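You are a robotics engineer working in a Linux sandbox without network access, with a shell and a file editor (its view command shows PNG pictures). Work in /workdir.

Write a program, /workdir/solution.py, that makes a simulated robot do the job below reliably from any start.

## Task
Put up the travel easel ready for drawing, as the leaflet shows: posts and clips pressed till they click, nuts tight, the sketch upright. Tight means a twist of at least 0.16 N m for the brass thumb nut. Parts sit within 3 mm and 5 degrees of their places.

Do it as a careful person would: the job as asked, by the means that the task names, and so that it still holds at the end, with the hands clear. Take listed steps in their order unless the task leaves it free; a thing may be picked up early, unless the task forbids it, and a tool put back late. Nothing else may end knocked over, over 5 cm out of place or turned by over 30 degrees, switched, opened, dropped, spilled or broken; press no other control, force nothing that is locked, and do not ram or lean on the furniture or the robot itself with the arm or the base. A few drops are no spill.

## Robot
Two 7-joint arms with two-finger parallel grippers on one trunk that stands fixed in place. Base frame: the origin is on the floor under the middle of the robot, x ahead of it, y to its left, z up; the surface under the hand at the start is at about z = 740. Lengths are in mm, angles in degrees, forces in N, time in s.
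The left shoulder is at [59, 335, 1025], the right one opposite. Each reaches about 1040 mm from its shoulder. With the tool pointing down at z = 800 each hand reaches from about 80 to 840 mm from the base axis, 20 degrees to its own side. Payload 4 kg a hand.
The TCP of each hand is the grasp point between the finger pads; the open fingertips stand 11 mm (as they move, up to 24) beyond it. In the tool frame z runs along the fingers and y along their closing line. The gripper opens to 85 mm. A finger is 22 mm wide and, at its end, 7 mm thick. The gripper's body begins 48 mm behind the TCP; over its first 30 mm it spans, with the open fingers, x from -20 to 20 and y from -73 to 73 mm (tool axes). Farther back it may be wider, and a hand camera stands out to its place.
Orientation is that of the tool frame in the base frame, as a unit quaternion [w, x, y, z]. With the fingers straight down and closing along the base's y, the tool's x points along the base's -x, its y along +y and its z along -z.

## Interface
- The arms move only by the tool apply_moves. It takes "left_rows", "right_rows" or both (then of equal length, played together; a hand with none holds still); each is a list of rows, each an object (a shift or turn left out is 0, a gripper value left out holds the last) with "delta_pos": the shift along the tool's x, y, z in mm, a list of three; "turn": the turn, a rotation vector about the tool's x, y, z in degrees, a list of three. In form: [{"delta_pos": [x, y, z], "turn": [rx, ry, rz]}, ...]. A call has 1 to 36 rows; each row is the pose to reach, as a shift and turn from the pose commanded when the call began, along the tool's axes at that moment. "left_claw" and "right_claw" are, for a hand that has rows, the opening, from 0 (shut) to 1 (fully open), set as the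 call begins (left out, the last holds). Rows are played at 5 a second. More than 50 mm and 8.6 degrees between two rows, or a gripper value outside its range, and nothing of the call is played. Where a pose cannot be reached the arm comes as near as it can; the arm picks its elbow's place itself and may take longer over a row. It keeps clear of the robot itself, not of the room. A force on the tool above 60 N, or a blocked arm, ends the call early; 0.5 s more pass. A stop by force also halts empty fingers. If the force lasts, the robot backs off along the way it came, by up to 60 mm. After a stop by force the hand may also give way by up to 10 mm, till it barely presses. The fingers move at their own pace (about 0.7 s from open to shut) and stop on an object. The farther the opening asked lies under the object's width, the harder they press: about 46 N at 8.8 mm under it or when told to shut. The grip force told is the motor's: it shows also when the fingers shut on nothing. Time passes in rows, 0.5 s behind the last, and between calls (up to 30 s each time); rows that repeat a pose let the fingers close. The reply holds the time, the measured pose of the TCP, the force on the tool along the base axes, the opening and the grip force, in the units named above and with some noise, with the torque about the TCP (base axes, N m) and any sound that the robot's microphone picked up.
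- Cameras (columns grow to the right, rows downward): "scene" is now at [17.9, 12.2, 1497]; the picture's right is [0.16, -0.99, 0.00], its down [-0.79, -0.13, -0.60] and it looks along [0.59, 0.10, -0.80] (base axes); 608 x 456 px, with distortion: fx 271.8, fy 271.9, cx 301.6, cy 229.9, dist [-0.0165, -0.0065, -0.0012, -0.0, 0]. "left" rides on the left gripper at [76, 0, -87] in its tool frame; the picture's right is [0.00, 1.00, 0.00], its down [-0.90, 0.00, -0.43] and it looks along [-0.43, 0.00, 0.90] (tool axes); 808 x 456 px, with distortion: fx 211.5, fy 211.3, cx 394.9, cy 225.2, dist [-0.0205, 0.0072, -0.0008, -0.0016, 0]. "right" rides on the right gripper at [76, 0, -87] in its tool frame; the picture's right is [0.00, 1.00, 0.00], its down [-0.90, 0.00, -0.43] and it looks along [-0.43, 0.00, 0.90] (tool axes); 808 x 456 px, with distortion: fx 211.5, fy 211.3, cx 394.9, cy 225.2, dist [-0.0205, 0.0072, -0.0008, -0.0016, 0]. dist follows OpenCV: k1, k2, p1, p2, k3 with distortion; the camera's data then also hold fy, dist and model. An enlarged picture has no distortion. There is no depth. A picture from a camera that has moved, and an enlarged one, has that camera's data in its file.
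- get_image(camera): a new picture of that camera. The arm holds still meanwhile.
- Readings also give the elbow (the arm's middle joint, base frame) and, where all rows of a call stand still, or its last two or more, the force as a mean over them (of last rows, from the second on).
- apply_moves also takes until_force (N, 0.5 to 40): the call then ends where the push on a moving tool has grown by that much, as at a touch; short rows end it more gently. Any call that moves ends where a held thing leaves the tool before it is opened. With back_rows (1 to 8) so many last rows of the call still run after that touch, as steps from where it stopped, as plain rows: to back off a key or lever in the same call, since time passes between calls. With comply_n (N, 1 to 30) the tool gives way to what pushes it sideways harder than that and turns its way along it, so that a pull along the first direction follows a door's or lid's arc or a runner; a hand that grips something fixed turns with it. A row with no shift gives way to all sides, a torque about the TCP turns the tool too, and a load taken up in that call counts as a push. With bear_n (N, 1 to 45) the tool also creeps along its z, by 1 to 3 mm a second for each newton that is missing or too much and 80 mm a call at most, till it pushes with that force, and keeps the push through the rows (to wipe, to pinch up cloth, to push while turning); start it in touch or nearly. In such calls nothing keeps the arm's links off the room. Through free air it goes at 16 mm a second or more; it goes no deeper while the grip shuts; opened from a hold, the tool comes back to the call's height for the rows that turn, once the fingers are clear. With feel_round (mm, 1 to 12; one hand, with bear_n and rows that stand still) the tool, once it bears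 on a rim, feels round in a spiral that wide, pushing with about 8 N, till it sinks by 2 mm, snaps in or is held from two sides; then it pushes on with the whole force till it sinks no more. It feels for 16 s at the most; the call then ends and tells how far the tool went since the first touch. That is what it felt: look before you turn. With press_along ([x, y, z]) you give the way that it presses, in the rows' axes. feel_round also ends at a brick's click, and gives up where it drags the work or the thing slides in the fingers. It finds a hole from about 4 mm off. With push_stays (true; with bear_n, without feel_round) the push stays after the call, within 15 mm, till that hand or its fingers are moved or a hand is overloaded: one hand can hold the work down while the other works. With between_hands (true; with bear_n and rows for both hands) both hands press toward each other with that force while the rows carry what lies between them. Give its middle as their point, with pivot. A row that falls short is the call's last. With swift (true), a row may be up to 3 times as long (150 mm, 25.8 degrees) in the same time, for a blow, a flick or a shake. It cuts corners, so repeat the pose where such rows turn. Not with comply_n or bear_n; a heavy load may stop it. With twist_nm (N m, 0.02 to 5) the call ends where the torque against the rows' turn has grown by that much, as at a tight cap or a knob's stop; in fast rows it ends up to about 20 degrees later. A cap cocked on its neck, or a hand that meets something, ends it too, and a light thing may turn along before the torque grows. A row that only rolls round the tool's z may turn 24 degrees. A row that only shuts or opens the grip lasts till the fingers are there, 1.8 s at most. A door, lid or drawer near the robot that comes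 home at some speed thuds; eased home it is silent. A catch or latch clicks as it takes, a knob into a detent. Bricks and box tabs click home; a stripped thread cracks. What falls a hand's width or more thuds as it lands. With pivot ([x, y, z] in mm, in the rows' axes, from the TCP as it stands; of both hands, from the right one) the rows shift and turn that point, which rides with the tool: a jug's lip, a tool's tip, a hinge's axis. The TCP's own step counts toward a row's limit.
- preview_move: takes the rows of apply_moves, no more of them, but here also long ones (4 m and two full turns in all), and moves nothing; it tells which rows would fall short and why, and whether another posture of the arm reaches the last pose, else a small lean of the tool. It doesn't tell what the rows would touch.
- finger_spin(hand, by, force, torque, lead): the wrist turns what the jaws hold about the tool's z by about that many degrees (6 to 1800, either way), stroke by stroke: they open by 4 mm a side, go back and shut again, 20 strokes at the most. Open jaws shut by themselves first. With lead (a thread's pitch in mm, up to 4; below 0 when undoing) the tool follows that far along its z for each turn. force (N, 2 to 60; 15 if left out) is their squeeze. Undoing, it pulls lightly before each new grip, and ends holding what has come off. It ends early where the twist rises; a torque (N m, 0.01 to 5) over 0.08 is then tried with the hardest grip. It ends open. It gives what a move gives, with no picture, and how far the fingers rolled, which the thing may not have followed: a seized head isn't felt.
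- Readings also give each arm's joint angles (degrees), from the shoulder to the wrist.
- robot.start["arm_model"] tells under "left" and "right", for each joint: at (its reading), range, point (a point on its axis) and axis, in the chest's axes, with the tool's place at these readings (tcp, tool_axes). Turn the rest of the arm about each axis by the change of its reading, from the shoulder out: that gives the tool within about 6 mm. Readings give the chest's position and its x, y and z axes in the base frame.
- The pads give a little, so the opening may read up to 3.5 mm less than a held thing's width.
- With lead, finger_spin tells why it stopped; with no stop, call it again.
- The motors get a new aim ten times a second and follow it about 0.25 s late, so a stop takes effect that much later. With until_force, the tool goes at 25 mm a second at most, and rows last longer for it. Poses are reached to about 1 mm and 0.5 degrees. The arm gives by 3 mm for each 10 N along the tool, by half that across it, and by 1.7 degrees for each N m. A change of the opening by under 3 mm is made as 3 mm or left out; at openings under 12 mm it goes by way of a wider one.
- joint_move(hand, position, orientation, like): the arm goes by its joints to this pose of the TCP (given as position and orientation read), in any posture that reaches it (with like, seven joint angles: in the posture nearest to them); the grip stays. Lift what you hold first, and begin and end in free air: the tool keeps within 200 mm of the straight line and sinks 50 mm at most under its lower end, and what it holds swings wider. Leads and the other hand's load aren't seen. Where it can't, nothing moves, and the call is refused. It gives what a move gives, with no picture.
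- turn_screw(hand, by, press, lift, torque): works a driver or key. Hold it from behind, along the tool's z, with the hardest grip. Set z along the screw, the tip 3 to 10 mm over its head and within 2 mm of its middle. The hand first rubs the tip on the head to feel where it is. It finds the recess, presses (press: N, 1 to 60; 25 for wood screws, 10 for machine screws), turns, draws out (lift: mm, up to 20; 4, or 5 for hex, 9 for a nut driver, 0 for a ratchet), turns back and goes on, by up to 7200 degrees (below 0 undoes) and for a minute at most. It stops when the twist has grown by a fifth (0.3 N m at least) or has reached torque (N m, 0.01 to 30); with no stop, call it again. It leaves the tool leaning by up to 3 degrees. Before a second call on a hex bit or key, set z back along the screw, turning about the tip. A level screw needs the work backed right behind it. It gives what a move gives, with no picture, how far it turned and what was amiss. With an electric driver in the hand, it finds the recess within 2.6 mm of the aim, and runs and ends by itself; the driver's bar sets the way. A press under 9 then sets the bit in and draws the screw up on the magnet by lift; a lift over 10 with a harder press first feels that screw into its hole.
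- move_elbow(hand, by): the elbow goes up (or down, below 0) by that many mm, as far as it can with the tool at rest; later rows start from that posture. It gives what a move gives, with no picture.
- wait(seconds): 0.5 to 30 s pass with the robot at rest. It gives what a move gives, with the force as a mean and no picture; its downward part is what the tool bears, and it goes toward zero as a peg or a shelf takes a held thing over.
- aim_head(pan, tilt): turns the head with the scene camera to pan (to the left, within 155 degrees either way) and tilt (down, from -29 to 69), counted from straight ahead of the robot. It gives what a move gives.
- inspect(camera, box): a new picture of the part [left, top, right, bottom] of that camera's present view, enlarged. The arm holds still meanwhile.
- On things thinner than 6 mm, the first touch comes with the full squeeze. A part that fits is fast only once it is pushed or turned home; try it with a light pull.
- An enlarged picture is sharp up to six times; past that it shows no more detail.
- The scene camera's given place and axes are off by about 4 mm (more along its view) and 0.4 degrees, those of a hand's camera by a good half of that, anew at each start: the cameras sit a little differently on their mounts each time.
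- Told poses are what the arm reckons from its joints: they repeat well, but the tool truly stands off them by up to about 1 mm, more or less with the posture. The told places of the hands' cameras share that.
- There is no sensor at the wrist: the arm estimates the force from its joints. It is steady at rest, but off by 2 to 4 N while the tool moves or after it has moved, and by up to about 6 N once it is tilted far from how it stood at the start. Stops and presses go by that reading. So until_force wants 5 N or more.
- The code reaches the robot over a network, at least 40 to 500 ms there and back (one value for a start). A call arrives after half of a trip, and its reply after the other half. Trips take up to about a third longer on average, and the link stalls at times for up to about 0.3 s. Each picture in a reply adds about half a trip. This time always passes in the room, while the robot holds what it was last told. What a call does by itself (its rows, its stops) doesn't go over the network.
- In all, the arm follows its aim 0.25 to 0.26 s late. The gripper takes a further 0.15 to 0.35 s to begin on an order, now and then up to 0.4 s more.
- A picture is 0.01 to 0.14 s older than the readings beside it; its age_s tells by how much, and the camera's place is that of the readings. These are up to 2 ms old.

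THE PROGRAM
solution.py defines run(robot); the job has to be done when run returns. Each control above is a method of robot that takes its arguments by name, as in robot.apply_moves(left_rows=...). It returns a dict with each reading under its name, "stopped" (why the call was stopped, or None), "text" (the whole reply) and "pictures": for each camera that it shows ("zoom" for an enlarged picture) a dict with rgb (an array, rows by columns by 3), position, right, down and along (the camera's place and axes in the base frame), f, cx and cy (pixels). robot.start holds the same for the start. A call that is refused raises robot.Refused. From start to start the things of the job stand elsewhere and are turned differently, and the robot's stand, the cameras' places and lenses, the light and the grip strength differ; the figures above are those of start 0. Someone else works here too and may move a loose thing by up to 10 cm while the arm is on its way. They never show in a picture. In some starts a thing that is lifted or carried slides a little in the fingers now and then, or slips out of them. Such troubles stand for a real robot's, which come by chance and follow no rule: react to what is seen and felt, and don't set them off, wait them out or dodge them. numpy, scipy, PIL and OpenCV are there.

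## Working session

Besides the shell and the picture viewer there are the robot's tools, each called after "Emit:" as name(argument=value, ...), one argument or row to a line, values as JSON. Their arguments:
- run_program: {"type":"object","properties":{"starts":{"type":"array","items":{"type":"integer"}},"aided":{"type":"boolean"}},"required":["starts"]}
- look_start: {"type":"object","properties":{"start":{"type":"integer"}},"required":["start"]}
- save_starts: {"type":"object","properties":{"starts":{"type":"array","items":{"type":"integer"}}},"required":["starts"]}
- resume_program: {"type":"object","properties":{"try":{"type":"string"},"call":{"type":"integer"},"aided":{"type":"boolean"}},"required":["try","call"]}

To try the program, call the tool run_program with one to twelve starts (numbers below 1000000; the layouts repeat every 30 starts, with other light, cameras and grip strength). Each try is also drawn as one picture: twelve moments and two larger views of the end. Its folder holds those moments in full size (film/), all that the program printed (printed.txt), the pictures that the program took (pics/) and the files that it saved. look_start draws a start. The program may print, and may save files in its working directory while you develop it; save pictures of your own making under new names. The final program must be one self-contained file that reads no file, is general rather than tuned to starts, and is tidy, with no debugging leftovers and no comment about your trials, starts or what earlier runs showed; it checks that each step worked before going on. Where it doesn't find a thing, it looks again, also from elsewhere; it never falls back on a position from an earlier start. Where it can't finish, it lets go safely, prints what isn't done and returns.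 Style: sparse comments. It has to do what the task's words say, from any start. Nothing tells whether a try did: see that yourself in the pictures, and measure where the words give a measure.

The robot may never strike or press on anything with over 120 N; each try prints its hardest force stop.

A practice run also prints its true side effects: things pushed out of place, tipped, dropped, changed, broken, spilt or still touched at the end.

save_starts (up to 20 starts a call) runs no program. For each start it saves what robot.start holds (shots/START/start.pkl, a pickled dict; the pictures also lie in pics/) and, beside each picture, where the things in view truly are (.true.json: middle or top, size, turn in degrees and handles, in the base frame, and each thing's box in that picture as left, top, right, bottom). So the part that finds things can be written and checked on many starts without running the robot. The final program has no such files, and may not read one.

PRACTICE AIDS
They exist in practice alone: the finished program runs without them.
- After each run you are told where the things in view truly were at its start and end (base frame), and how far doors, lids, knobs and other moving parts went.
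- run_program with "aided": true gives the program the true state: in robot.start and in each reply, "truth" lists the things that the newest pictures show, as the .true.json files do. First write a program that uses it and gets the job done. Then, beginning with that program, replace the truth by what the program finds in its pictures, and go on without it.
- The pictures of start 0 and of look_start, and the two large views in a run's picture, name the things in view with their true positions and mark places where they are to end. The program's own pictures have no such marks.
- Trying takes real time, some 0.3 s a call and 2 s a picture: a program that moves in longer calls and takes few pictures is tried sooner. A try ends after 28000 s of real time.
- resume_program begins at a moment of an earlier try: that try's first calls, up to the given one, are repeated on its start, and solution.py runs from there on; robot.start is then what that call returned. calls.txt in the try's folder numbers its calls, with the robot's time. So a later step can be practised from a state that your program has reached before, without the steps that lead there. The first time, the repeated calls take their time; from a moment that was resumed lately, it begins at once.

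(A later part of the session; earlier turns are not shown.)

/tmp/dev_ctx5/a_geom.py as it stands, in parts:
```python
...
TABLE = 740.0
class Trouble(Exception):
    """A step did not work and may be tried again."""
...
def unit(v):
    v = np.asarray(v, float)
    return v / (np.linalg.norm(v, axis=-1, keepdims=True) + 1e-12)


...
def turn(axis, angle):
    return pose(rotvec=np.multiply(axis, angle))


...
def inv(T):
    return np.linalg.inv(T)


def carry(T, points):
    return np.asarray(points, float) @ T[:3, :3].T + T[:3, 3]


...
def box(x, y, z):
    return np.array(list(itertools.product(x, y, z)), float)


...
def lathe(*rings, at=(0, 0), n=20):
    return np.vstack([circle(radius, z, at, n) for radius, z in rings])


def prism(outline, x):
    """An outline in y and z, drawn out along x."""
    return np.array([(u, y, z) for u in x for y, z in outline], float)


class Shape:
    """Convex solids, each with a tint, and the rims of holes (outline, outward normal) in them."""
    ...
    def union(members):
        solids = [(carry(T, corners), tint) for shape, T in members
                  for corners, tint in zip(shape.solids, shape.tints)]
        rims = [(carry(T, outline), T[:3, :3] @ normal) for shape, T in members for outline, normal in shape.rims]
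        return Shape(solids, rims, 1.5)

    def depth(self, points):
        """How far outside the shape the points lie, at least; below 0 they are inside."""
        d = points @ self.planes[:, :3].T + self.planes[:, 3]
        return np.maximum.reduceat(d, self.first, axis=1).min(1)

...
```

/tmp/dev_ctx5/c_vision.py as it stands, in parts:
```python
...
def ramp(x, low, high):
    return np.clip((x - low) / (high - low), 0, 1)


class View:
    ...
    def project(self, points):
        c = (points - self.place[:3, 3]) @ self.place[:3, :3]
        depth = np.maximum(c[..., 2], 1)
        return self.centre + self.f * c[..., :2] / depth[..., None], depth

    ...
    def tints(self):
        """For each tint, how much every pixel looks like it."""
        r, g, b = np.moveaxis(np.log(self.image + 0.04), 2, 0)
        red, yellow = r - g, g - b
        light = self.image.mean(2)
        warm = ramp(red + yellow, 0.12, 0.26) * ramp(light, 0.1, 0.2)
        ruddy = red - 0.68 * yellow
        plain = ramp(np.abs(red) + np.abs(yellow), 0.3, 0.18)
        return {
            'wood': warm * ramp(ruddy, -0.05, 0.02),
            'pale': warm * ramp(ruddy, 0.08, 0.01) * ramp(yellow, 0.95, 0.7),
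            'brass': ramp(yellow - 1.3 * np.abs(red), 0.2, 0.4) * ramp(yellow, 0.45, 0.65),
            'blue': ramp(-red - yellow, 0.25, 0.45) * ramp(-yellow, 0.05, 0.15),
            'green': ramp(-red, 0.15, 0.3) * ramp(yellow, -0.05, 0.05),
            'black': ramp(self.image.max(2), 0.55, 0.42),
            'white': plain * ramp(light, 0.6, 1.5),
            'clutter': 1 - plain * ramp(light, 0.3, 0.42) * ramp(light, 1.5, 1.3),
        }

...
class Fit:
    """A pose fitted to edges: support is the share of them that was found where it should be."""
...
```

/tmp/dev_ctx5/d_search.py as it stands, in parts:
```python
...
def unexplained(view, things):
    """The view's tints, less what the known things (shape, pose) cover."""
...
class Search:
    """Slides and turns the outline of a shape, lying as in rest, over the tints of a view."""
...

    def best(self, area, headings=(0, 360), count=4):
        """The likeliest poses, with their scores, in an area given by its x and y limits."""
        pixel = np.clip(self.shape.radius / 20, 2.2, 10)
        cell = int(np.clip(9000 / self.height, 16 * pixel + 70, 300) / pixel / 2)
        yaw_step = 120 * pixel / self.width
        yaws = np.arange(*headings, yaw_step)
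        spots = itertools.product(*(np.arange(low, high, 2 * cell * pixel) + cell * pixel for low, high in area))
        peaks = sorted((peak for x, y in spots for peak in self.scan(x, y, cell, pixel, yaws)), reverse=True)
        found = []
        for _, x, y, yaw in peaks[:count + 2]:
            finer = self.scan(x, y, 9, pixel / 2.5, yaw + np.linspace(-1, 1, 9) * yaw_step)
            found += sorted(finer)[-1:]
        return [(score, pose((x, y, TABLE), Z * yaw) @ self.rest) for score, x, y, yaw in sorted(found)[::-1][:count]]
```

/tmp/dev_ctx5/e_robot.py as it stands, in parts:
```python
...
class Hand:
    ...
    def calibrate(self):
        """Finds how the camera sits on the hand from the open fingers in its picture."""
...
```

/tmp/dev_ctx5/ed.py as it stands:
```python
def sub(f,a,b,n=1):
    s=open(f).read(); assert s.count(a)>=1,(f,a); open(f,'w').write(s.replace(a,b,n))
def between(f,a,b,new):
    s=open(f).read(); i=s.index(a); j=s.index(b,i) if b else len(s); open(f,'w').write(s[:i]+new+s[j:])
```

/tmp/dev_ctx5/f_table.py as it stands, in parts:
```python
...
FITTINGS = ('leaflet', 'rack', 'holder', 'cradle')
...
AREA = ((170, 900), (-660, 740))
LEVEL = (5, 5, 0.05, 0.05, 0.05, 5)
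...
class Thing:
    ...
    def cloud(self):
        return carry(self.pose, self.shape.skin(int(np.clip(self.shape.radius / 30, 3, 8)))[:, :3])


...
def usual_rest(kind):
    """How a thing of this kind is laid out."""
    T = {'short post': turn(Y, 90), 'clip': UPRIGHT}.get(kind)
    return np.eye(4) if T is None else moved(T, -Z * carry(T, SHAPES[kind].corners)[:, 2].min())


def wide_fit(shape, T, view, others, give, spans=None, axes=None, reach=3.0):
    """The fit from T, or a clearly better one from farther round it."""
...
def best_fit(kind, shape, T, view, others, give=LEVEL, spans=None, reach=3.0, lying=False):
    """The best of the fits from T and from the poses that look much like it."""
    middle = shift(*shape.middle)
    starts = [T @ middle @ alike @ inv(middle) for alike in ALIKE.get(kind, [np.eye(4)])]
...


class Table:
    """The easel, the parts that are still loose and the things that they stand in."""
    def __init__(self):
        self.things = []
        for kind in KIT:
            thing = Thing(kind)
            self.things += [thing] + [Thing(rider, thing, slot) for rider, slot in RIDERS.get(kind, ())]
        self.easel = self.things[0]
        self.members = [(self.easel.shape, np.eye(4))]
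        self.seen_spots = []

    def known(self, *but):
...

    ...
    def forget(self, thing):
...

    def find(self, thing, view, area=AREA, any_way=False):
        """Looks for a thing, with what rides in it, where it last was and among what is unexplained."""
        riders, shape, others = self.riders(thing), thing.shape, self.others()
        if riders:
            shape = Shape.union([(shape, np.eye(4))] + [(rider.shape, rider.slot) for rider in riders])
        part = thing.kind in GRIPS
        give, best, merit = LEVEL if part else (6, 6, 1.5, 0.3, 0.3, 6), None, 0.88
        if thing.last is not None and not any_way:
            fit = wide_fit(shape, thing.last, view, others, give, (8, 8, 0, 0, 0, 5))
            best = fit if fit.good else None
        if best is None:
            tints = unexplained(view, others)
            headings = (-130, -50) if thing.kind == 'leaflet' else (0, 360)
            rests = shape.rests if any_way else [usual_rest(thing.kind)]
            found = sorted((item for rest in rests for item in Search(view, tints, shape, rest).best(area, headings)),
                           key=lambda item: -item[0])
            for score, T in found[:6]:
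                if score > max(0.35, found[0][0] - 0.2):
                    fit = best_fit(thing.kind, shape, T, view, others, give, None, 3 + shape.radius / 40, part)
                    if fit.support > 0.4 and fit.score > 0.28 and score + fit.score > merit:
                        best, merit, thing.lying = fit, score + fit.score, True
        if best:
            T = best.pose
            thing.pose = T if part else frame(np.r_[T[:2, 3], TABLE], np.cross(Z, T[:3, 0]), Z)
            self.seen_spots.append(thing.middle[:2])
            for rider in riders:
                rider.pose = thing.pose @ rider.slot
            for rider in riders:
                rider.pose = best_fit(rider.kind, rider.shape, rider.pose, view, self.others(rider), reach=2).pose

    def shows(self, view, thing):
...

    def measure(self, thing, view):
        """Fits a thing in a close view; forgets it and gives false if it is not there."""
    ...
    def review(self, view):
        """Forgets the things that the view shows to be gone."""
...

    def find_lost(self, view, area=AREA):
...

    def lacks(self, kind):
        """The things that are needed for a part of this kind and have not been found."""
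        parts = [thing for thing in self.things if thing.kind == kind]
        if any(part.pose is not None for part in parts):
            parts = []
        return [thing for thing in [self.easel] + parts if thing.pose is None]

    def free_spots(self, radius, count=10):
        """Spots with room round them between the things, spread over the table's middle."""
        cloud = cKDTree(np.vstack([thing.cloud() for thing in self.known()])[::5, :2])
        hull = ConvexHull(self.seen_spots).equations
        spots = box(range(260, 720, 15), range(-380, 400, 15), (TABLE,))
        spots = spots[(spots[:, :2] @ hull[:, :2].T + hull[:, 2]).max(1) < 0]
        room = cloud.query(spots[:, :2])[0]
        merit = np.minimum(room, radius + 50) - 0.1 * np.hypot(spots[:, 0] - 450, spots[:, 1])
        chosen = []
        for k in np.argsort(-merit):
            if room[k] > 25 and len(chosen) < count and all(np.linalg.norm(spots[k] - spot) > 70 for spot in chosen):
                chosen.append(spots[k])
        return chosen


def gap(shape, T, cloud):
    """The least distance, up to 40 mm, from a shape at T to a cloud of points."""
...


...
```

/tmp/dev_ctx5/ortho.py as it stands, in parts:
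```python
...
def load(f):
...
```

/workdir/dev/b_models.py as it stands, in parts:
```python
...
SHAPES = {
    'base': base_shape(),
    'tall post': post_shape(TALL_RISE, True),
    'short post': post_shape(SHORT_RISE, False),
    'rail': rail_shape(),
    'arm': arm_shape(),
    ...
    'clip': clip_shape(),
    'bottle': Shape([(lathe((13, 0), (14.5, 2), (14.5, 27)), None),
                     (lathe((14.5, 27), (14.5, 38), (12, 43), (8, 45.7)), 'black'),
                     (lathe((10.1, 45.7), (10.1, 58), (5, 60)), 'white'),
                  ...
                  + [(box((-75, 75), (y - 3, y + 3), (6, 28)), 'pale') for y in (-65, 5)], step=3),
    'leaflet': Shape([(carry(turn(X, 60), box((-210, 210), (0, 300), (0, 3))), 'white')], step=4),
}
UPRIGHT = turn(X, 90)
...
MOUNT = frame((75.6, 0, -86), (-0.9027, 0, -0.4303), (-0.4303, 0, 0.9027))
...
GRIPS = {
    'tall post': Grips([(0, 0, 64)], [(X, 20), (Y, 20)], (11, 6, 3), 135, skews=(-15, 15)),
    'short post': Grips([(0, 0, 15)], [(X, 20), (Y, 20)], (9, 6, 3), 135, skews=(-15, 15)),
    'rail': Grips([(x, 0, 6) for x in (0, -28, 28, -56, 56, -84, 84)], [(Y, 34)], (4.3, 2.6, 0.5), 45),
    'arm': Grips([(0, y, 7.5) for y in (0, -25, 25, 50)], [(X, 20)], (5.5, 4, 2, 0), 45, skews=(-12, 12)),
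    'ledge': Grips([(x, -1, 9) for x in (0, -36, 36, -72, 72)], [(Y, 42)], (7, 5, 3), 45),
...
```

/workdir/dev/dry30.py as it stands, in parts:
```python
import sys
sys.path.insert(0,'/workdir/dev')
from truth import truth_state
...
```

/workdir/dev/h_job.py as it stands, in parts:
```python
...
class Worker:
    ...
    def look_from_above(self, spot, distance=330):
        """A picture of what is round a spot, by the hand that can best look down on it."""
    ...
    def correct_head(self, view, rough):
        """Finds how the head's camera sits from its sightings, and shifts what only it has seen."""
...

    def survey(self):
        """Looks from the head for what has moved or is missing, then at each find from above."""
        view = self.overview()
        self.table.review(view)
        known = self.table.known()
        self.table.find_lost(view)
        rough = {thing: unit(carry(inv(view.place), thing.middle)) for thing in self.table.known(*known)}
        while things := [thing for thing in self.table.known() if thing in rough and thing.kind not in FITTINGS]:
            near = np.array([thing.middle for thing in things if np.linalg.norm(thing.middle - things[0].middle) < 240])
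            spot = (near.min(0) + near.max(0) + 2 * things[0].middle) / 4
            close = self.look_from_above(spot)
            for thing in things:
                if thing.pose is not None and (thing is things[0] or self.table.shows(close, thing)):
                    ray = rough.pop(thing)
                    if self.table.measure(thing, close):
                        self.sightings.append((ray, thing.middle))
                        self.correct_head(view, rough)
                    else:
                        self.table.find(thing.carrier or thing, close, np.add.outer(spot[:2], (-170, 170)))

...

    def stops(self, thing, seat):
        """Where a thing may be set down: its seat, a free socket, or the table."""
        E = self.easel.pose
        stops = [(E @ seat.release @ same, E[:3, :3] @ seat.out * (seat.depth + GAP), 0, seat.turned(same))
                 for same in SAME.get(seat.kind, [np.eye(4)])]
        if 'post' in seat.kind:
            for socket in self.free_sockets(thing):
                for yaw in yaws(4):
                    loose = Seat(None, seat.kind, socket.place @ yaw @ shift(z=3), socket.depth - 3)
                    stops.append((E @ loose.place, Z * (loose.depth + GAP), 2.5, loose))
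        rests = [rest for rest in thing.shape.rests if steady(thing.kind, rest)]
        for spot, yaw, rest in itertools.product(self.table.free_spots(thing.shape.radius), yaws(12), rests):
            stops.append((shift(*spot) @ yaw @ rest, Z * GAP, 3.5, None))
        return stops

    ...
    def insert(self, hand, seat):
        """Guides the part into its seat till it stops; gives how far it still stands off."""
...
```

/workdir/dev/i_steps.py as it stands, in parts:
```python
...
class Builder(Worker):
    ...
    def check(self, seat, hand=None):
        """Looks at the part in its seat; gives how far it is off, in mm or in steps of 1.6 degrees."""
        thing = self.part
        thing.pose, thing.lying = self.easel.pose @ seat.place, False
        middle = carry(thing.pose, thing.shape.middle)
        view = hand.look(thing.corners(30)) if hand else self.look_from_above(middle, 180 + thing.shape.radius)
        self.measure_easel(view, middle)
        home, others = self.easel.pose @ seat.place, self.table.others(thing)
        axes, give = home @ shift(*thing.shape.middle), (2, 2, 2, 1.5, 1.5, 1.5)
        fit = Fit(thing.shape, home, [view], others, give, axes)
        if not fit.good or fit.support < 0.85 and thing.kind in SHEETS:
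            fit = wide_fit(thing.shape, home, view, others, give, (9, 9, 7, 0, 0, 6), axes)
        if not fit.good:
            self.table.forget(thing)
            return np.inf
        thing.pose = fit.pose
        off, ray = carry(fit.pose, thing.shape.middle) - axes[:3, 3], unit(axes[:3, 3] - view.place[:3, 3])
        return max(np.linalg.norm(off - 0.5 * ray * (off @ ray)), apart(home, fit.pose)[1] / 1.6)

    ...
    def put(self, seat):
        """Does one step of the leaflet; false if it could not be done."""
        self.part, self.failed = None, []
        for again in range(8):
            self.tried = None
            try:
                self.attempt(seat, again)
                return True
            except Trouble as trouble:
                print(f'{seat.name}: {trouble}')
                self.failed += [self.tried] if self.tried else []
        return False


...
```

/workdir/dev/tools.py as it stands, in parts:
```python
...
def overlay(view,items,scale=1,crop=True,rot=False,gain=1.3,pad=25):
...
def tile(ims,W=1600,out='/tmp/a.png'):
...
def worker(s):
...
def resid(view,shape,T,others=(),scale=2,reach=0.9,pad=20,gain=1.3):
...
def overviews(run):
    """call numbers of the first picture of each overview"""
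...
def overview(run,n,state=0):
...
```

View /tmp/a.png

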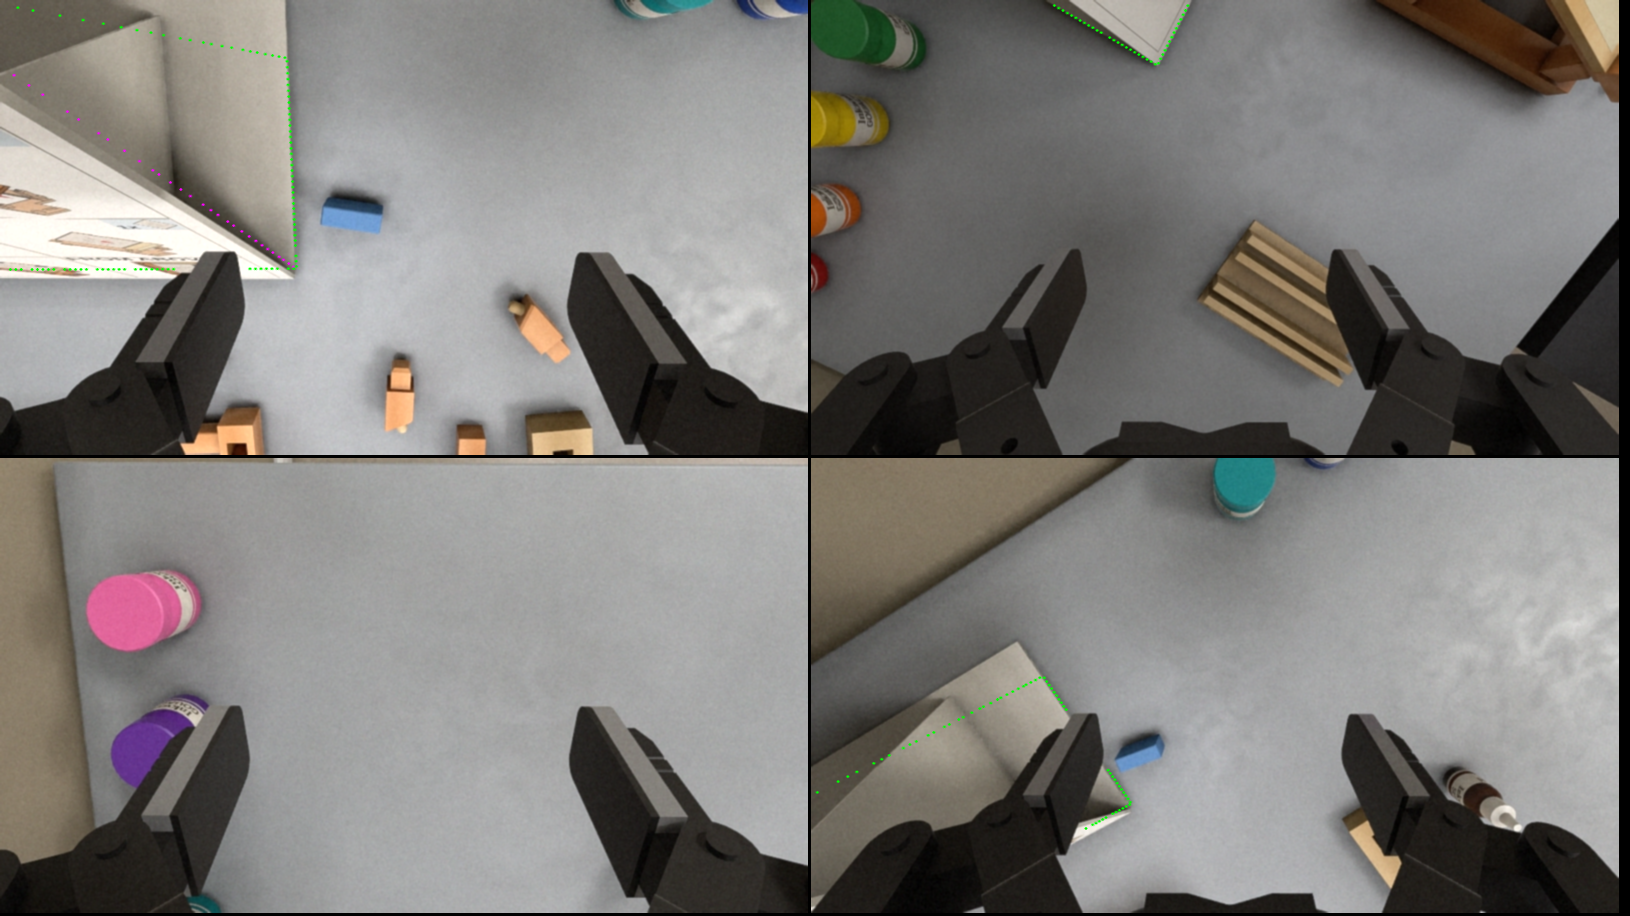

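```bash
cd /workdir/dev && cat > /tmp/e2.py <<'E'
import sys; sys.path.insert(0,'/workdir/dev')
from ed import *
sub('b_models.py','''    'leaflet': Shape([(carry(turn(X, 60), box((-210, 210), (0, 300), (0, 3))), 'white')], step=4),
''','''    'leaflet': Shape([(carry(turn(X, 60), box((-210, 210), (0, 300), (0, 3))), 'white'),
                      (box((-209, 209), (4, 180), (0, 3)), None),
                      (prism([(8, 3), (172, 3), (140, 235)], (-128, 128)), None)], step=4),
''')
f='c_vision.py'
sub(f,'''        return {
            'wood': warm''','''        bare = plain * ramp(light, 0.6, 0.75) * ramp(light, 1.6, 1.4)
        ground = (cv2.blur(bare * light, (201, 201)) + 0.02) / (cv2.blur(bare, (201, 201)) + 0.02)
        return {
            'wood': warm''')
sub(f,"ramp(self.image.max(2), 0.55, 0.42)","ramp(self.image.max(2) / ground, 0.62, 0.46)")
f='f_table.py'
sub(f,'''        self.seen_spots = []
''','''        self.seen_spots, self.blanks = [], []
''')
between(f,'''    def find(self, thing''','''        if best:
            T = best.pose''','''    def possible(self, thing, T):
        """Whether a thing can lie at T: clear of the others, and not where it was looked for in vain."""
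        middle = carry(T, thing.shape.middle)
        return (all(kind != thing.kind or np.linalg.norm(spot - middle) > 20 for kind, spot in self.blanks)
                and all(gap(thing.shape, T, other.cloud()) > -2 and other.shape.depth(carry(inv(other.pose), [middle])) > 0
                        for other in self.known()))

    def find(self, thing, view, area=AREA, any_way=False):
        """Looks for a thing, with what rides in it, where it last was and among what is unexplained."""
        riders, shape, others = self.riders(thing), thing.shape, self.others()
        if riders:
            shape = Shape.union([(shape, np.eye(4))] + [(rider.shape, rider.slot) for rider in riders])
        part, least = thing.kind in GRIPS, 0.4 if area is AREA else 0.7
        give, best, merit = LEVEL if part else (6, 6, 1.5, 0.3, 0.3, 6), None, 0.88
        if thing.last is not None and not any_way and self.possible(thing, thing.last):
            fit = wide_fit(shape, thing.last, view, others, give, (8, 8, 0, 0, 0, 5))
            best = fit if fit.good and fit.support > least else None
        if best is None:
            tints = unexplained(view, others)
            headings = (-130, -50) if thing.kind == 'leaflet' else (0, 360)
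            rests = shape.rests if any_way else [usual_rest(thing.kind)]
            found = sorted((item for rest in rests for item in Search(view, tints, shape, rest).best(area, headings)
                            if not part or self.possible(thing, item[1])), key=lambda item: -item[0])
            for score, T in found[:6]:
                if score > max(0.35, found[0][0] - 0.2):
                    fit = best_fit(thing.kind, shape, T, view, others, give, None, 3 + shape.radius / 40, part)
                    if fit.support > least and fit.score > 0.28 and score + fit.score > merit:
                        best, merit, thing.lying = fit, score + fit.score, True
''')
E
python3 /tmp/e2.py; cat > t7.py <<'E'
"""find everything in the first overview of each run; compare with state0"""
from tools import *
import time
for run in sys.argv[1:]:
    v=overview(run,overviews(run)[0]); w=worker(pickle.load(open(f'../runs/{run}/state0.pkl','rb')))
    v.place=v.place@inv(w.head_error)
    t=Table(); t0=time.time(); fits=[]
    t.find_lost(v); out=[]
    for x in t.things:
        if x.pose is None: out.append(f'{x.kind} MISSING'); continue
        ref=[o for o in w.table.known() if o.kind==x.kind]
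        d=min([np.linalg.norm(o.middle-x.middle) for o in ref] or [999])
        f=Fit(x.shape,x.pose,[v],t.others(x,x.carrier),LEVEL,reach=1.5)
        if d>16 or x.kind in('clip','nut','leaflet'): out.append(f"{x.kind} {f.support:.2f}/{f.tint:.2f}"+(f' OFF {x.middle.round()[:2]}' if d>16 else ''))
    print(run,f'{time.time()-t0:.0f}s',', '.join(out),flush=True)
E
(python3 t7.py 022_start25 022_start2 022_start19 022_start15 020_start0 020_start9 > /tmp/d1.txt 2>&1 & python3 t7.py 021_start30 021_start9 021_start11 021_start24 020_start11 020_start24 > /tmp/d2.txt 2>&1; wait); cat /tmp/d1.txt /tmp/d2.txt; grep -h -A3 "^> take" ../runs/022_*/log.txt >/dev/null; grep -h -B1 "  took True" ../runs/022_*/log.txt | grep fits | awk '{m=0; for(i=2;i<=NF;i++){split($i,a,"/"); if(a[1]>m)m=a[1]} print m}' | sort -n | head -20 | tr '\n' ' '
```

```text
022_start25 28s leaflet 0.41/0.80, nut 0.94/0.77, nut 0.50/1.00 OFF [855. 622.], clip 0.96/0.94, clip 0.95/0.81 OFF [274. -30.]
022_start2 25s leaflet 0.52/0.75, nut 0.91/0.79, nut 0.93/0.78, clip 0.95/0.92, clip 0.93/0.89
022_start19 38s leaflet 0.68/0.70, bottle MISSING, nut 1.00/0.78, nut 0.85/0.72, clip 1.00/0.92, clip 0.94/0.90
022_start15 41s leaflet 0.76/0.78, bottle MISSING, nut 0.92/0.75, nut 0.62/0.98 OFF [850. 640.], clip 0.96/0.88, clip 0.97/0.90
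020_start0 29s leaflet 0.93/0.80, nut 0.85/0.74, nut 0.85/0.74, clip 1.00/0.88, clip 0.94/0.91
Traceback (most recent call last):
  File "/workdir/dev/t7.py", line 5, in <module>
    v=overview(run,overviews(run)[0]); w=worker(pickle.load(open(f'../runs/{run}/state0.pkl','rb')))
                   ~~~~~~~~~~~~~~^^^
IndexError: list index out of range
021_start30 29s leaflet 0.42/0.71, board 0.61/0.95 OFF [513. 520.], pad 0.62/0.59 OFF [508. 465.], nut 0.88/0.68, nut 0.85/0.71, clip 1.00/0.86, clip 0.93/0.87
021_start9 25s leaflet 0.66/0.74, nut 0.98/0.79, nut 0.73/0.77, clip 0.93/0.90, clip 0.94/0.87
021_start11 26s leaflet 0.73/0.72, nut 0.88/0.75, nut 0.91/0.70, clip 0.92/0.89, clip 0.96/0.90
021_start24 27s leaflet 0.73/0.76, nut 1.00/0.79, nut 1.00/0.79, clip 1.00/0.91, clip 0.94/0.94
020_start11 32s leaflet 0.73/0.72, nut 0.92/0.75, nut 0.90/0.71, clip 0.93/0.89, clip MISSING
020_start24 28s leaflet 0.70/0.78, nut 1.00/0.81, nut 1.00/0.80, clip 1.00/0.91, clip 0.94/0.93
0.76 0.79 0.79 0.85 0.85 0.85 0.85 0.86 0.87 0.87 0.87 0.88 0.88 0.89 0.90 0.90 0.90 0.91 0.91 0.91 
```

```bash
cd /workdir/dev && grep -H "^missing" ../runs/02[012]*/log.txt | sed 's/..\/runs\///; s/\/log.txt//' | tr '\n' ' '; cat > /tmp/q9.py <<'E'
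import sys; sys.path.insert(0,'/workdir/dev')
from tools import *
ims=[]
def crop(v,p,r=45,s=3):
    u=v.project(np.array([p],float))[0][0].astype(int); a=overlay(v,[],crop=False); k=(slice(max(u[1]-r,0),u[1]+r),slice(u[0]-r,u[0]+r))
    t=np.dstack([v.tints[n] for n in ('white','brass','black')])*255
    return cv2.resize(np.hstack([a[k],t[k].astype('u1')]),None,fx=2,fy=2,interpolation=cv2.INTER_NEAREST),v.image[u[1],u[0]]
for run,kind,p in (('022_start19','bottle',(625,-85,776)),('022_start15','bottle',(660,-222,776)),('022_start25','nut',(220,87,750)),('022_start15','nut',(238,72,750)),('020_start11','clip',None)):
    v=overview(run,overviews(run)[0]); w=worker(pickle.load(open(f'../runs/{run}/state0.pkl','rb')))
    v.place=v.place@inv(w.head_error)
    if p is None:
        w2=worker(pickle.load(open(f'../runs/021_start11/state0.pkl','rb'))); P=[t.middle for t in w2.table.known() if t.kind==kind]
    else: P=[p]
    for p in P:
        im,c=crop(v,p); ims.append(im); print(run,kind,np.round(p),c.round(2))
        others=[(t.shape,t.pose) for t in w.table.known() if t.kind!=kind]
        for score,T in Search(v,unexplained(v,others),SHAPES[kind],usual_rest(kind)).best(AREA):
            f=best_fit(kind,SHAPES[kind],T,v,others,LEVEL,None,3+SHAPES[kind].radius/40,True); print('    ',round(score,2),T[:2,3].round(),round(f.support,2),round(f.tint,2))
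for run in ('022_start25','021_start30'):
    v=overview(run,overviews(run)[0]); w=worker(pickle.load(open(f'../runs/{run}/state0.pkl','rb'))); v.place=v.place@inv(w.head_error)
    t=Table(); t.find(t.things[0],v); t.find(t.things[1],v); lf=t.things[1]
    f=Fit(lf.shape,lf.pose,[v],[],(6,6,1.5,.3,.3,6),reach=3); print(f.support)
    ims.append(resid(v,lf.shape,f.pose,scale=1.5))
tile(ims,1500)
E
python3 /tmp/q9.py
```

```text
020_start0:missing [] 020_start11:missing [] 020_start24:missing [] 021_start11:missing [] 021_start24:missing [] 021_start30:missing [] 021_start9:missing [] 022_start15:missing ['nut'] 022_start19:missing ['bottle'] 022_start2:missing [] 022_start25:missing ['nut'] 022_start19 bottle [625 -85 776] [1.15 1.06 0.97]
     0.61 [226.  14.] 0.07 0.54
     0.6 [226. -58.] 0.08 0.52
     0.6 [227. -52.] 0.09 0.5
     0.59 [227. -14.] 0.06 0.52
022_start15 bottle [ 660 -222  776] [1.04 0.98 0.93]
     0.53 [181.  31.] 0.12 0.67
     0.52 [180.  58.] 0.17 0.69
     0.49 [180.  99.] 0.15 0.67
     0.49 [180. 140.] 0.14 0.67
022_start25 nut [220  87 750] [1.6  1.52 0.8 ]
     0.69 [548.  52.] 0.94 0.77
     0.53 [217.  90.] 0.62 0.57
     0.43 [854. 624.] 0.49 1.0
     0.41 [829. 605.] 0.49 0.99
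022_start15 nut [238  72 750] [1.66 1.68 1.02]
     0.68 [537. -70.] 0.93 0.75
     0.67 [537. -70.] 0.95 0.73
     0.43 [863. 678.] 0.51 0.99
     0.41 [851. 638.] 0.62 0.98
020_start11 clip [ 678. -454.  753.] [0.2  0.21 0.2 ]
     0.9 [ 308. -101.] 0.0 0.94
     0.9 [303. -68.] 0.15 0.99
     0.9 [306. -86.] 0.14 0.96
     0.87 [ 366. -110.] 0.92 0.89
020_start11 clip [ 369. -110.  753.] [0.41 0.41 0.41]
     0.9 [ 308. -101.] 0.0 0.94
     0.9 [303. -68.] 0.15 0.99
     0.9 [306. -86.] 0.14 0.96
     0.87 [ 366. -110.] 0.92 0.89
0.9999999999999996
0.4217256520558747
```

View /tmp/a.png

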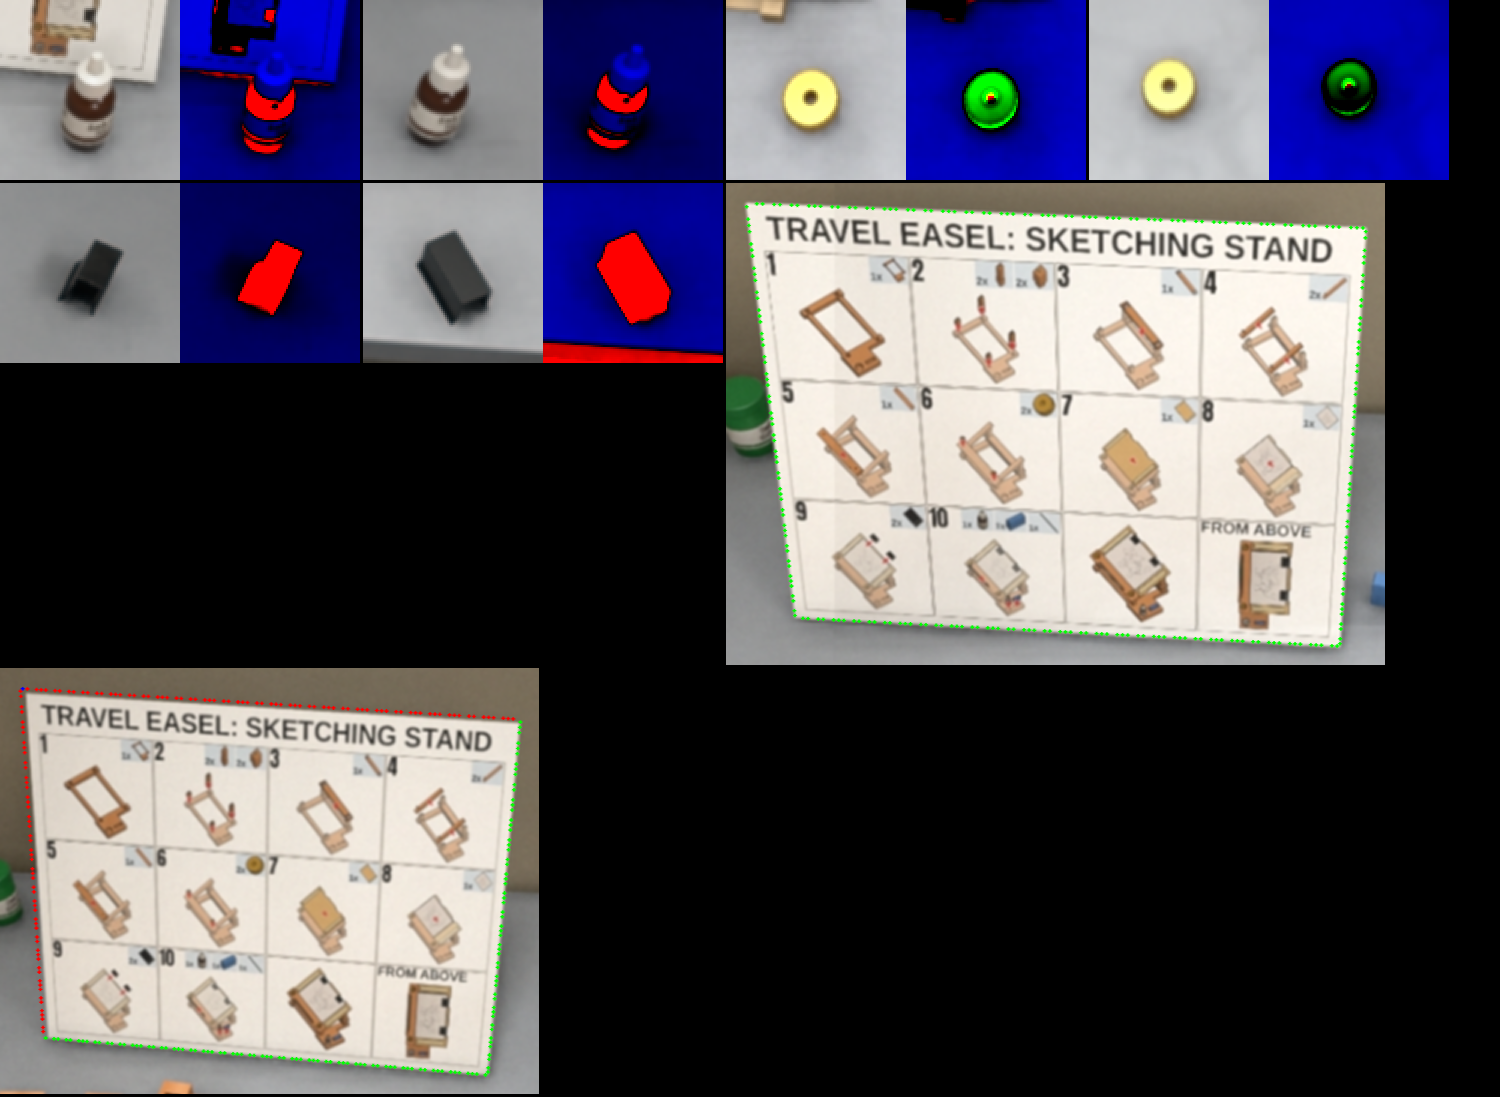

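```bash
cd /workdir/dev
cat > /tmp/e3.py <<'E'
import sys; sys.path.insert(0,'/workdir/dev')
from ed import *
f='c_vision.py'
sub(f,'''        return {
            'wood': warm''','''        black = ramp(self.image.max(2) / ground, 0.62, 0.46)
        return {
            'wood': warm''')
sub(f,"'black': ramp(self.image.max(2) / ground, 0.62, 0.46)","'black': black")
sub(f,"1 - plain * ramp(light, 0.3, 0.42) * ramp(light, 1.5, 1.3)","1 - plain * (1 - black) * ramp(light, 1.5, 1.3)")
sub(f,"ramp(yellow, 0.45, 0.65)","ramp(yellow + 0.2 * ramp(light, 1.1, 1.4), 0.45, 0.65)")
f='d_search.py'
sub(f,"count=4):","count=8):")
f='f_table.py'
sub(f,"(6, 6, 1.5, 0.3, 0.3, 6)","(6, 6, 4, 0.5, 0.5, 6)")
sub(f,'''            for score, T in found[:6]:
                if score > max(0.35, found[0][0] - 0.2):''','''            for score, T in found[:10]:
                if score > max(0.3, merit - 0.75):''')
E
python3 /tmp/e3.py; sed -i 's/f=Fit(x.shape,x.pose,\[v\],t.others(x,x.carrier),LEVEL,reach=1.5)/f=Fit(x.shape,x.pose,[v],t.others(x,x.carrier),(6,6,4,.5,.5,6),reach=6 if x.kind=="leaflet" else 2)/; s/x.kind in(.clip.,.nut.,.leaflet.)/f.score<0.6/' t7.py
(python3 t7.py 022_start25 022_start2 022_start19 022_start15 020_start0 > /tmp/d1.txt 2>&1 & python3 t7.py 021_start30 021_start9 021_start11 021_start24 020_start11  > /tmp/d2.txt 2>&1; wait); cat /tmp/d1.txt /tmp/d2.txt
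```

```text
022_start25 32s pad 0.81/0.71, cradle 0.30/0.59, arm 0.63/0.93, nut 0.63/0.78 OFF [216.  90.], clip 0.95/0.81 OFF [274. -30.]
022_start2 28s leaflet 0.80/0.71, pad 0.77/0.62, cradle 0.24/0.59
022_start19 41s pad 0.96/0.55, cradle 0.37/0.51, pencil 0.81/0.71, bottle MISSING
022_start15 27s rack 0.58/0.99, pad 0.78/0.60, cradle 0.29/0.52, bottle 0.93/0.61, nut 0.71/0.55 OFF [240.  77.]
020_start0 27s pad 0.71/0.64, cradle 0.54/0.58, arm 0.64/0.92
021_start30 33s rack 0.64/0.99 OFF [509. 492.], board 0.63/0.94 OFF [512. 520.], pad 0.81/0.59 OFF [506. 466.], tall post 0.61/0.91, tall post 0.63/0.89, cradle 0.35/0.55, arm 0.63/0.90, bottle 0.91/0.64
021_start9 29s board 0.56/0.95, pad 0.92/0.52, cradle 0.27/0.53, nut 0.73/0.77
021_start11 28s pad 0.79/0.60, cradle 0.22/0.55, pencil 0.68/0.76, arm 0.64/0.92
021_start24 27s pad 0.77/0.67, cradle 0.36/0.58
020_start11 28s pad 0.78/0.62, cradle 0.22/0.55, arm 0.65/0.91
```

```bash
cd /workdir/dev && cat > /tmp/e4.py <<'E'
import sys; sys.path.insert(0,'/workdir/dev')
from ed import *
sub('b_models.py',"""[(lathe((13, 0), (14.5, 2), (14.5, 27)), None),
""","""[(lathe((13, 0), (14.5, 2), (14.5, 7)), 'black'), (lathe((14.5, 7), (14.5, 27)), None),
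""")
f='f_table.py'
between(f,'''    def possible(self''','''    def find(self''','''    def possible(self, thing, T, blanks):
        """Whether a thing can lie at T: clear of the others, and not where it was looked for in vain."""
        middle = carry(T, [thing.shape.middle])
        return (all(kind != thing.kind or np.linalg.norm(spot - middle) > 20 for kind, spot in blanks)
                and all(gap(thing.shape, T, other.cloud()) > -3 and gap(other.shape, other.pose, middle) > 0
                        for other in self.known()))

''')
sub(f,'''        part, least = thing.kind in GRIPS, 0.4 if area is AREA else 0.7
''','''        part, (least, blanks) = thing.kind in GRIPS, (0.4, self.blanks) if area is AREA else (0.7, ())
''')
sub(f,"self.possible(thing, thing.last)","self.possible(thing, thing.last, blanks)")
sub(f,"self.possible(thing, item[1])","self.possible(thing, item[1], blanks)")
sub(f,'''        if not fit.good:
            self.forget(thing)
        elif''','''        if not fit.good:
            self.blanks.append((thing.kind, thing.middle))
            self.forget(thing)
        elif''')
between(f,'''    def lacks(self''','''    def free_spots''','''    def lacks(self, kind=None):
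        """The things that have not been found: all of them, or those needed to fit a part of this kind."""
        lost = [thing for thing in self.things if thing.pose is None]
        at_hand = any(thing.kind == kind for thing in self.known())
        return [thing for thing in lost if kind is None or thing is self.easel or thing.kind == kind and not at_hand]

''')
f='h_job.py'
between(f,'''    def survey(self):''','''    def stops(self''','''    def confirm(self, view, finds):
        """Looks from above at what the head has found; true if all of it is there."""
        rough, blanks = {thing: unit(carry(inv(view.place), thing.middle)) for thing in finds}, len(self.table.blanks)
        while things := [thing for thing in self.table.known() if thing in rough and thing.kind not in FITTINGS]:
            near = np.array([thing.middle for thing in things if np.linalg.norm(thing.middle - things[0].middle) < 240])
            spot = (near.min(0) + near.max(0) + 2 * things[0].middle) / 4
            try:
                close = self.look_from_above(spot)
            except Trouble:
                del rough[things[0]]
                continue
            for thing in things:
                if thing.pose is not None and (thing is things[0] or self.table.shows(close, thing)):
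                    ray = rough.pop(thing)
                    if self.table.measure(thing, close):
                        self.sightings.append((ray, thing.middle))
                        self.correct_head(view, rough)
                    else:
                        self.table.find(thing.carrier or thing, close, np.add.outer(spot[:2], (-170, 170)))
        return len(self.table.blanks) == blanks

    def survey(self):
        """Looks from the head for what has moved or is missing."""
        view = self.overview()
        self.table.review(view)
        for _ in range(3):
            known = self.table.known()
            self.table.find_lost(view)
            if self.confirm(view, self.table.known(*known)):
                break

    def find_lost(self, kind=None):
        """Finds what is missing, if need be by searching from above."""
        self.survey()
        spots = [carry(thing.last, thing.shape.middle)[:2] for thing in self.table.lacks() if thing.last is not None]
        for spot in spots + list(itertools.product((660, 360), (-420, -140, 140, 420))):
            if self.table.lacks():
                with contextlib.suppress(Trouble):
                    view = self.look_from_above(np.r_[spot, TABLE])
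                    self.table.find_lost(view, np.add.outer(spot, (-170, 170)))
        for thing in self.table.lacks(kind or 'base'):
            raise Trouble(f'the {thing.kind} is not to be seen')

    def take_stock(self):
        for hand in self.hands:
            if not (hand.calibrate() or hand.calibrate()):
                hand.mount = MOUNT
        self.find_lost()

''')
sub('i_steps.py',"self.part, self.failed = None, []","self.part, self.failed, self.table.blanks = None, [], []")
E
python3 /tmp/e4.py; sed -i "s/for run,kind,p in (.*/for run,kind,p in (('022_start19','bottle',(625,-85,776)),('022_start15','bottle',(660,-222,776))):/; /^for run in ('022_start25'/,\$d" /tmp/q9.py; python3 /tmp/q9.py; ./lg.sh 022_start19 "=== step 15" 200 | head -60
```

```text
022_start19 bottle [625 -85 776] [1.15 1.06 0.97]
     0.47 [622. -84.] 0.94 0.69
     0.4 [247.  17.] 0.05 0.34
     0.39 [248.  -7.] 0.04 0.35
     0.39 [ 248. -101.] 0.05 0.39
     0.39 [227. -52.] 0.07 0.56
     0.39 [252. -44.] 0.0 0.41
     0.38 [227.  14.] 0.08 0.56
     0.38 [227. -14.] 0.07 0.52
022_start15 bottle [ 660 -222  776] [1.04 0.98 0.93]
     0.58 [ 661. -216.] 0.92 0.61
     0.58 [ 661. -216.] 0.92 0.64
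     0.43 [ 185. -330.] 0.1 0.5
     0.36 [186.  57.] 0.07 0.53
     0.36 [185.  24.] 0.1 0.55
     0.36 [187.  98.] 0.06 0.56
     0.35 [186. 140.] 0.08 0.58
     0.35 [ 179. -201.] 0.18 0.51
=== step 15 the bottle call 384 real 1360
> put the bottle
> find_lost 
> survey 
> send_home right
   #386 {R13, claw: 1.0} t1093 p[400.3,-569.9,1029.6] F[-1.2,-0.3,-1.0] w85.3 g0.0 j[-13,17,31,92,-9,74,36]
   #387 joint_move {hand: right, position: [400.0, -570.0, 1030.0], orientation: [-0.0, 1.0, -0.08, -0.0], like: [-35, 20, 0, 88, 0, 72, 26]} t1095 p[399.7,-570.2,1030.2] F[-1.9,-0.5,-0.7] w85.3 g0.1 
   #388 aim_head {pan: 4, tilt: 53}
   #396 {R13, claw: 1.0} t1113 p[660.8,-477.3,952.8] F[-1.9,-1.9,-0.9] w85.3 g0.0 j[2,46,19,58,1,74,-79]
   #399 {R10, claw: 1.0} t1117 p[709.6,-169.2,953.6] F[-2.2,-1.8,-1.5] w85.3 g0.0 j[21,46,5,55,8,69,-50]
   plan bottle at [624. -85. 740.] cost 0.3 0.2s [(0, 12, R, 15, 0.2, 0.1)]
> take right bottle  
   #402 {R21, claw: 1.0} t1124 p[651.1,-107.8,888.0] F[-1.6,-0.8,-1.1] w85.3 g0.0 j[6,62,-35,42,20,88,94]
   #403 {R6, claw: 1.0} t1125 p[642.7,-98.2,855.9] F[-2.1,-1.5,-2.2] w85.3 g0.2 j[5,66,-40,42,22,87,116]
   #405 {R5, claw: 0.46} t1127 p[635.1,-95.1,819.3] F[-0.2,-0.8,-1.2] w39.1 g0.0 j[4,67,-39,47,22,81,114]
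   #406 {R13, until_force: 9} t1131 p[629.0,-89.1,787.8] F[-1.8,-1.5,0.1] w39.1 g0.1 j[4,68,-38,50,23,77,113]
     feel left -0.5
   #407 {R1, claw: 0.29} t1132 p[629.4,-88.7,788.9] F[-3.0,-1.4,1.7] w28.7 g16.6 j[4,68,-38,50,23,77,114]
   #408 {R5} t1134 p[628.6,-87.9,823.9] F[-1.3,-1.8,-0.8] w25.2 g0.9 j[4,66,-39,48,22,81,114] STOP stopped in row 5 (right hand): the held thing left the tool; the commanded pose is now the measured o
! take: the bottle slipped out
     fits 0.95/0.73
> find_lost 
> survey 
> send_home right
   #410 {R21, claw: 1.0} t1139 p[434.6,-497.7,1015.2] F[-3.9,-0.1,-0.3] w84.7 g0.1 j[-31,18,-9,91,2,74,36]
   #411 {R5, claw: 1.0} t1141 p[400.0,-570.3,1029.6] F[-1.8,-0.7,-1.3] w84.7 g0.0 j[-37,16,-2,91,0,73,26]
   #412 aim_head {pan: 4, tilt: 53}
   #420 {R16, claw: 1.0} t1159 p[675.5,-114.1,954.3] F[-1.7,-0.8,-0.5] w84.7 g0.1 j[24,45,-3,58,15,69,-60]
   plan bottle at [620. -91. 740.] cost 1.0 0.4s [(0, 1, R, 30, 0.5, 0.5)]
> take right bottle  
   #423 {R11, claw: 1.0} t1163 p[639.7,-130.1,847.4] F[-1.8,0.7,-0.7] w84.7 g0.1 j[0,60,-14,53,-17,78,-66]
   #425 {R5, claw: 0.46} t1165 p[631.9,-114.1,814.5] F[-2.9,-1.0,0.0] w39.1 g0.1 j[1,62,-14,57,-18,72,-66]
   #426 {R13, until_force: 9} t1168 p[624.9,-100.5,786.6] F[-1.8,-1.2,-0.8] w39.1 g0.0 j[2,63,-15,59,-16,68,-66]
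     feel left 0.1
   #427 {R1, claw: 0.29} t1170 p[624.9,-100.5,786.8] F[-1.8,-1.3,-0.7] w28.7 g16.8 j[2,63,-15,59,-16,68,-66]
   #428 {R5} t1172 p[624.4,-100.8,821.5] F[-1.8,-2.1,-2.1] w28.7 g16.7 j[2,60,-15,58,-16,71,-68]
     fits 0.79/0.55 0.78/0.58 0.42/0.46 0.44/0.45 0.93/0.54 0.39/0.44
     took True [15.7 -0.1 44.9] r[-161.2  -43.1   42.9]
> insert right the bottle
   #430 {R16} t1176 p[408.4,-177.0,822.0] F[-3.0,-0.6,0.1] w28.7 g16.5 j[-10,40,-18,109,-22,48,-48]
> measure_load right 
     fits 0.83/0.58 0.79/0.56 0.57/0.56 0.69/0.54 0.81/0.56 0.46/0.59
     held [14.3 -0.2 45.9] r[-161.5  -43.2   42. ]
> measure_easel   
     fits 0.83/0.76 0.83/0.76 0.58/0.76 0.36/0.68 0.89/0.79 0.44/0.68
     easel [470.5   6.7 740.6] r[  0.2   0.3 -90. ]
   #432 {R2} t1178 p[409.7,-178.9,812.9] F[-4.1,0.2,-0.7] w28.7 g16.6 j[-10,41,-18,110,-20,46,-49]
   #433 {R15, until_force: 8} t1181 p[409.6,-179.5,795.4] F[-3.4,-2.0,5.2] w28.7 g17.0 j[-10,43,-18,110,-21,43,-48]
     feel left 2.6
> let_go right
   #434 {R1, claw: 0.46} t1183 p[409.6,-179.5,795.4] F[-3.1,-1.2,-0.4] w38.9 g0.0 j[-10,43,-18,110,-20,43,-48]
   #435 {R6} t1185 p[426.5,-209.8,854.2] F[-2.2,-1.0,-0.7] w38.9 g0.1 j[-13,37,-17,105,-19,55,-49]
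> check the bottle right
> measure_easel  
     fits 0.80/0.76 0.80/0.76 0.46/0.80 0.51/0.75 0.83/0.86 0.45/0.78
     easel [471.1   6.2 741.3] r[  0.2   0.2 -90.2]
     fits 0.80/0.76 0.80/0.76 0.46/0.80 0.51/0.75 0.83/0.86 0.45/0.78 0.94/0.58
     check the bottle off 0.3 [ 0.5  0.1  0.2 -0.2  0.1  0.1] 0.94 0.58
=== step 16 the pencil call 436 real 1452
> put the pencil
```

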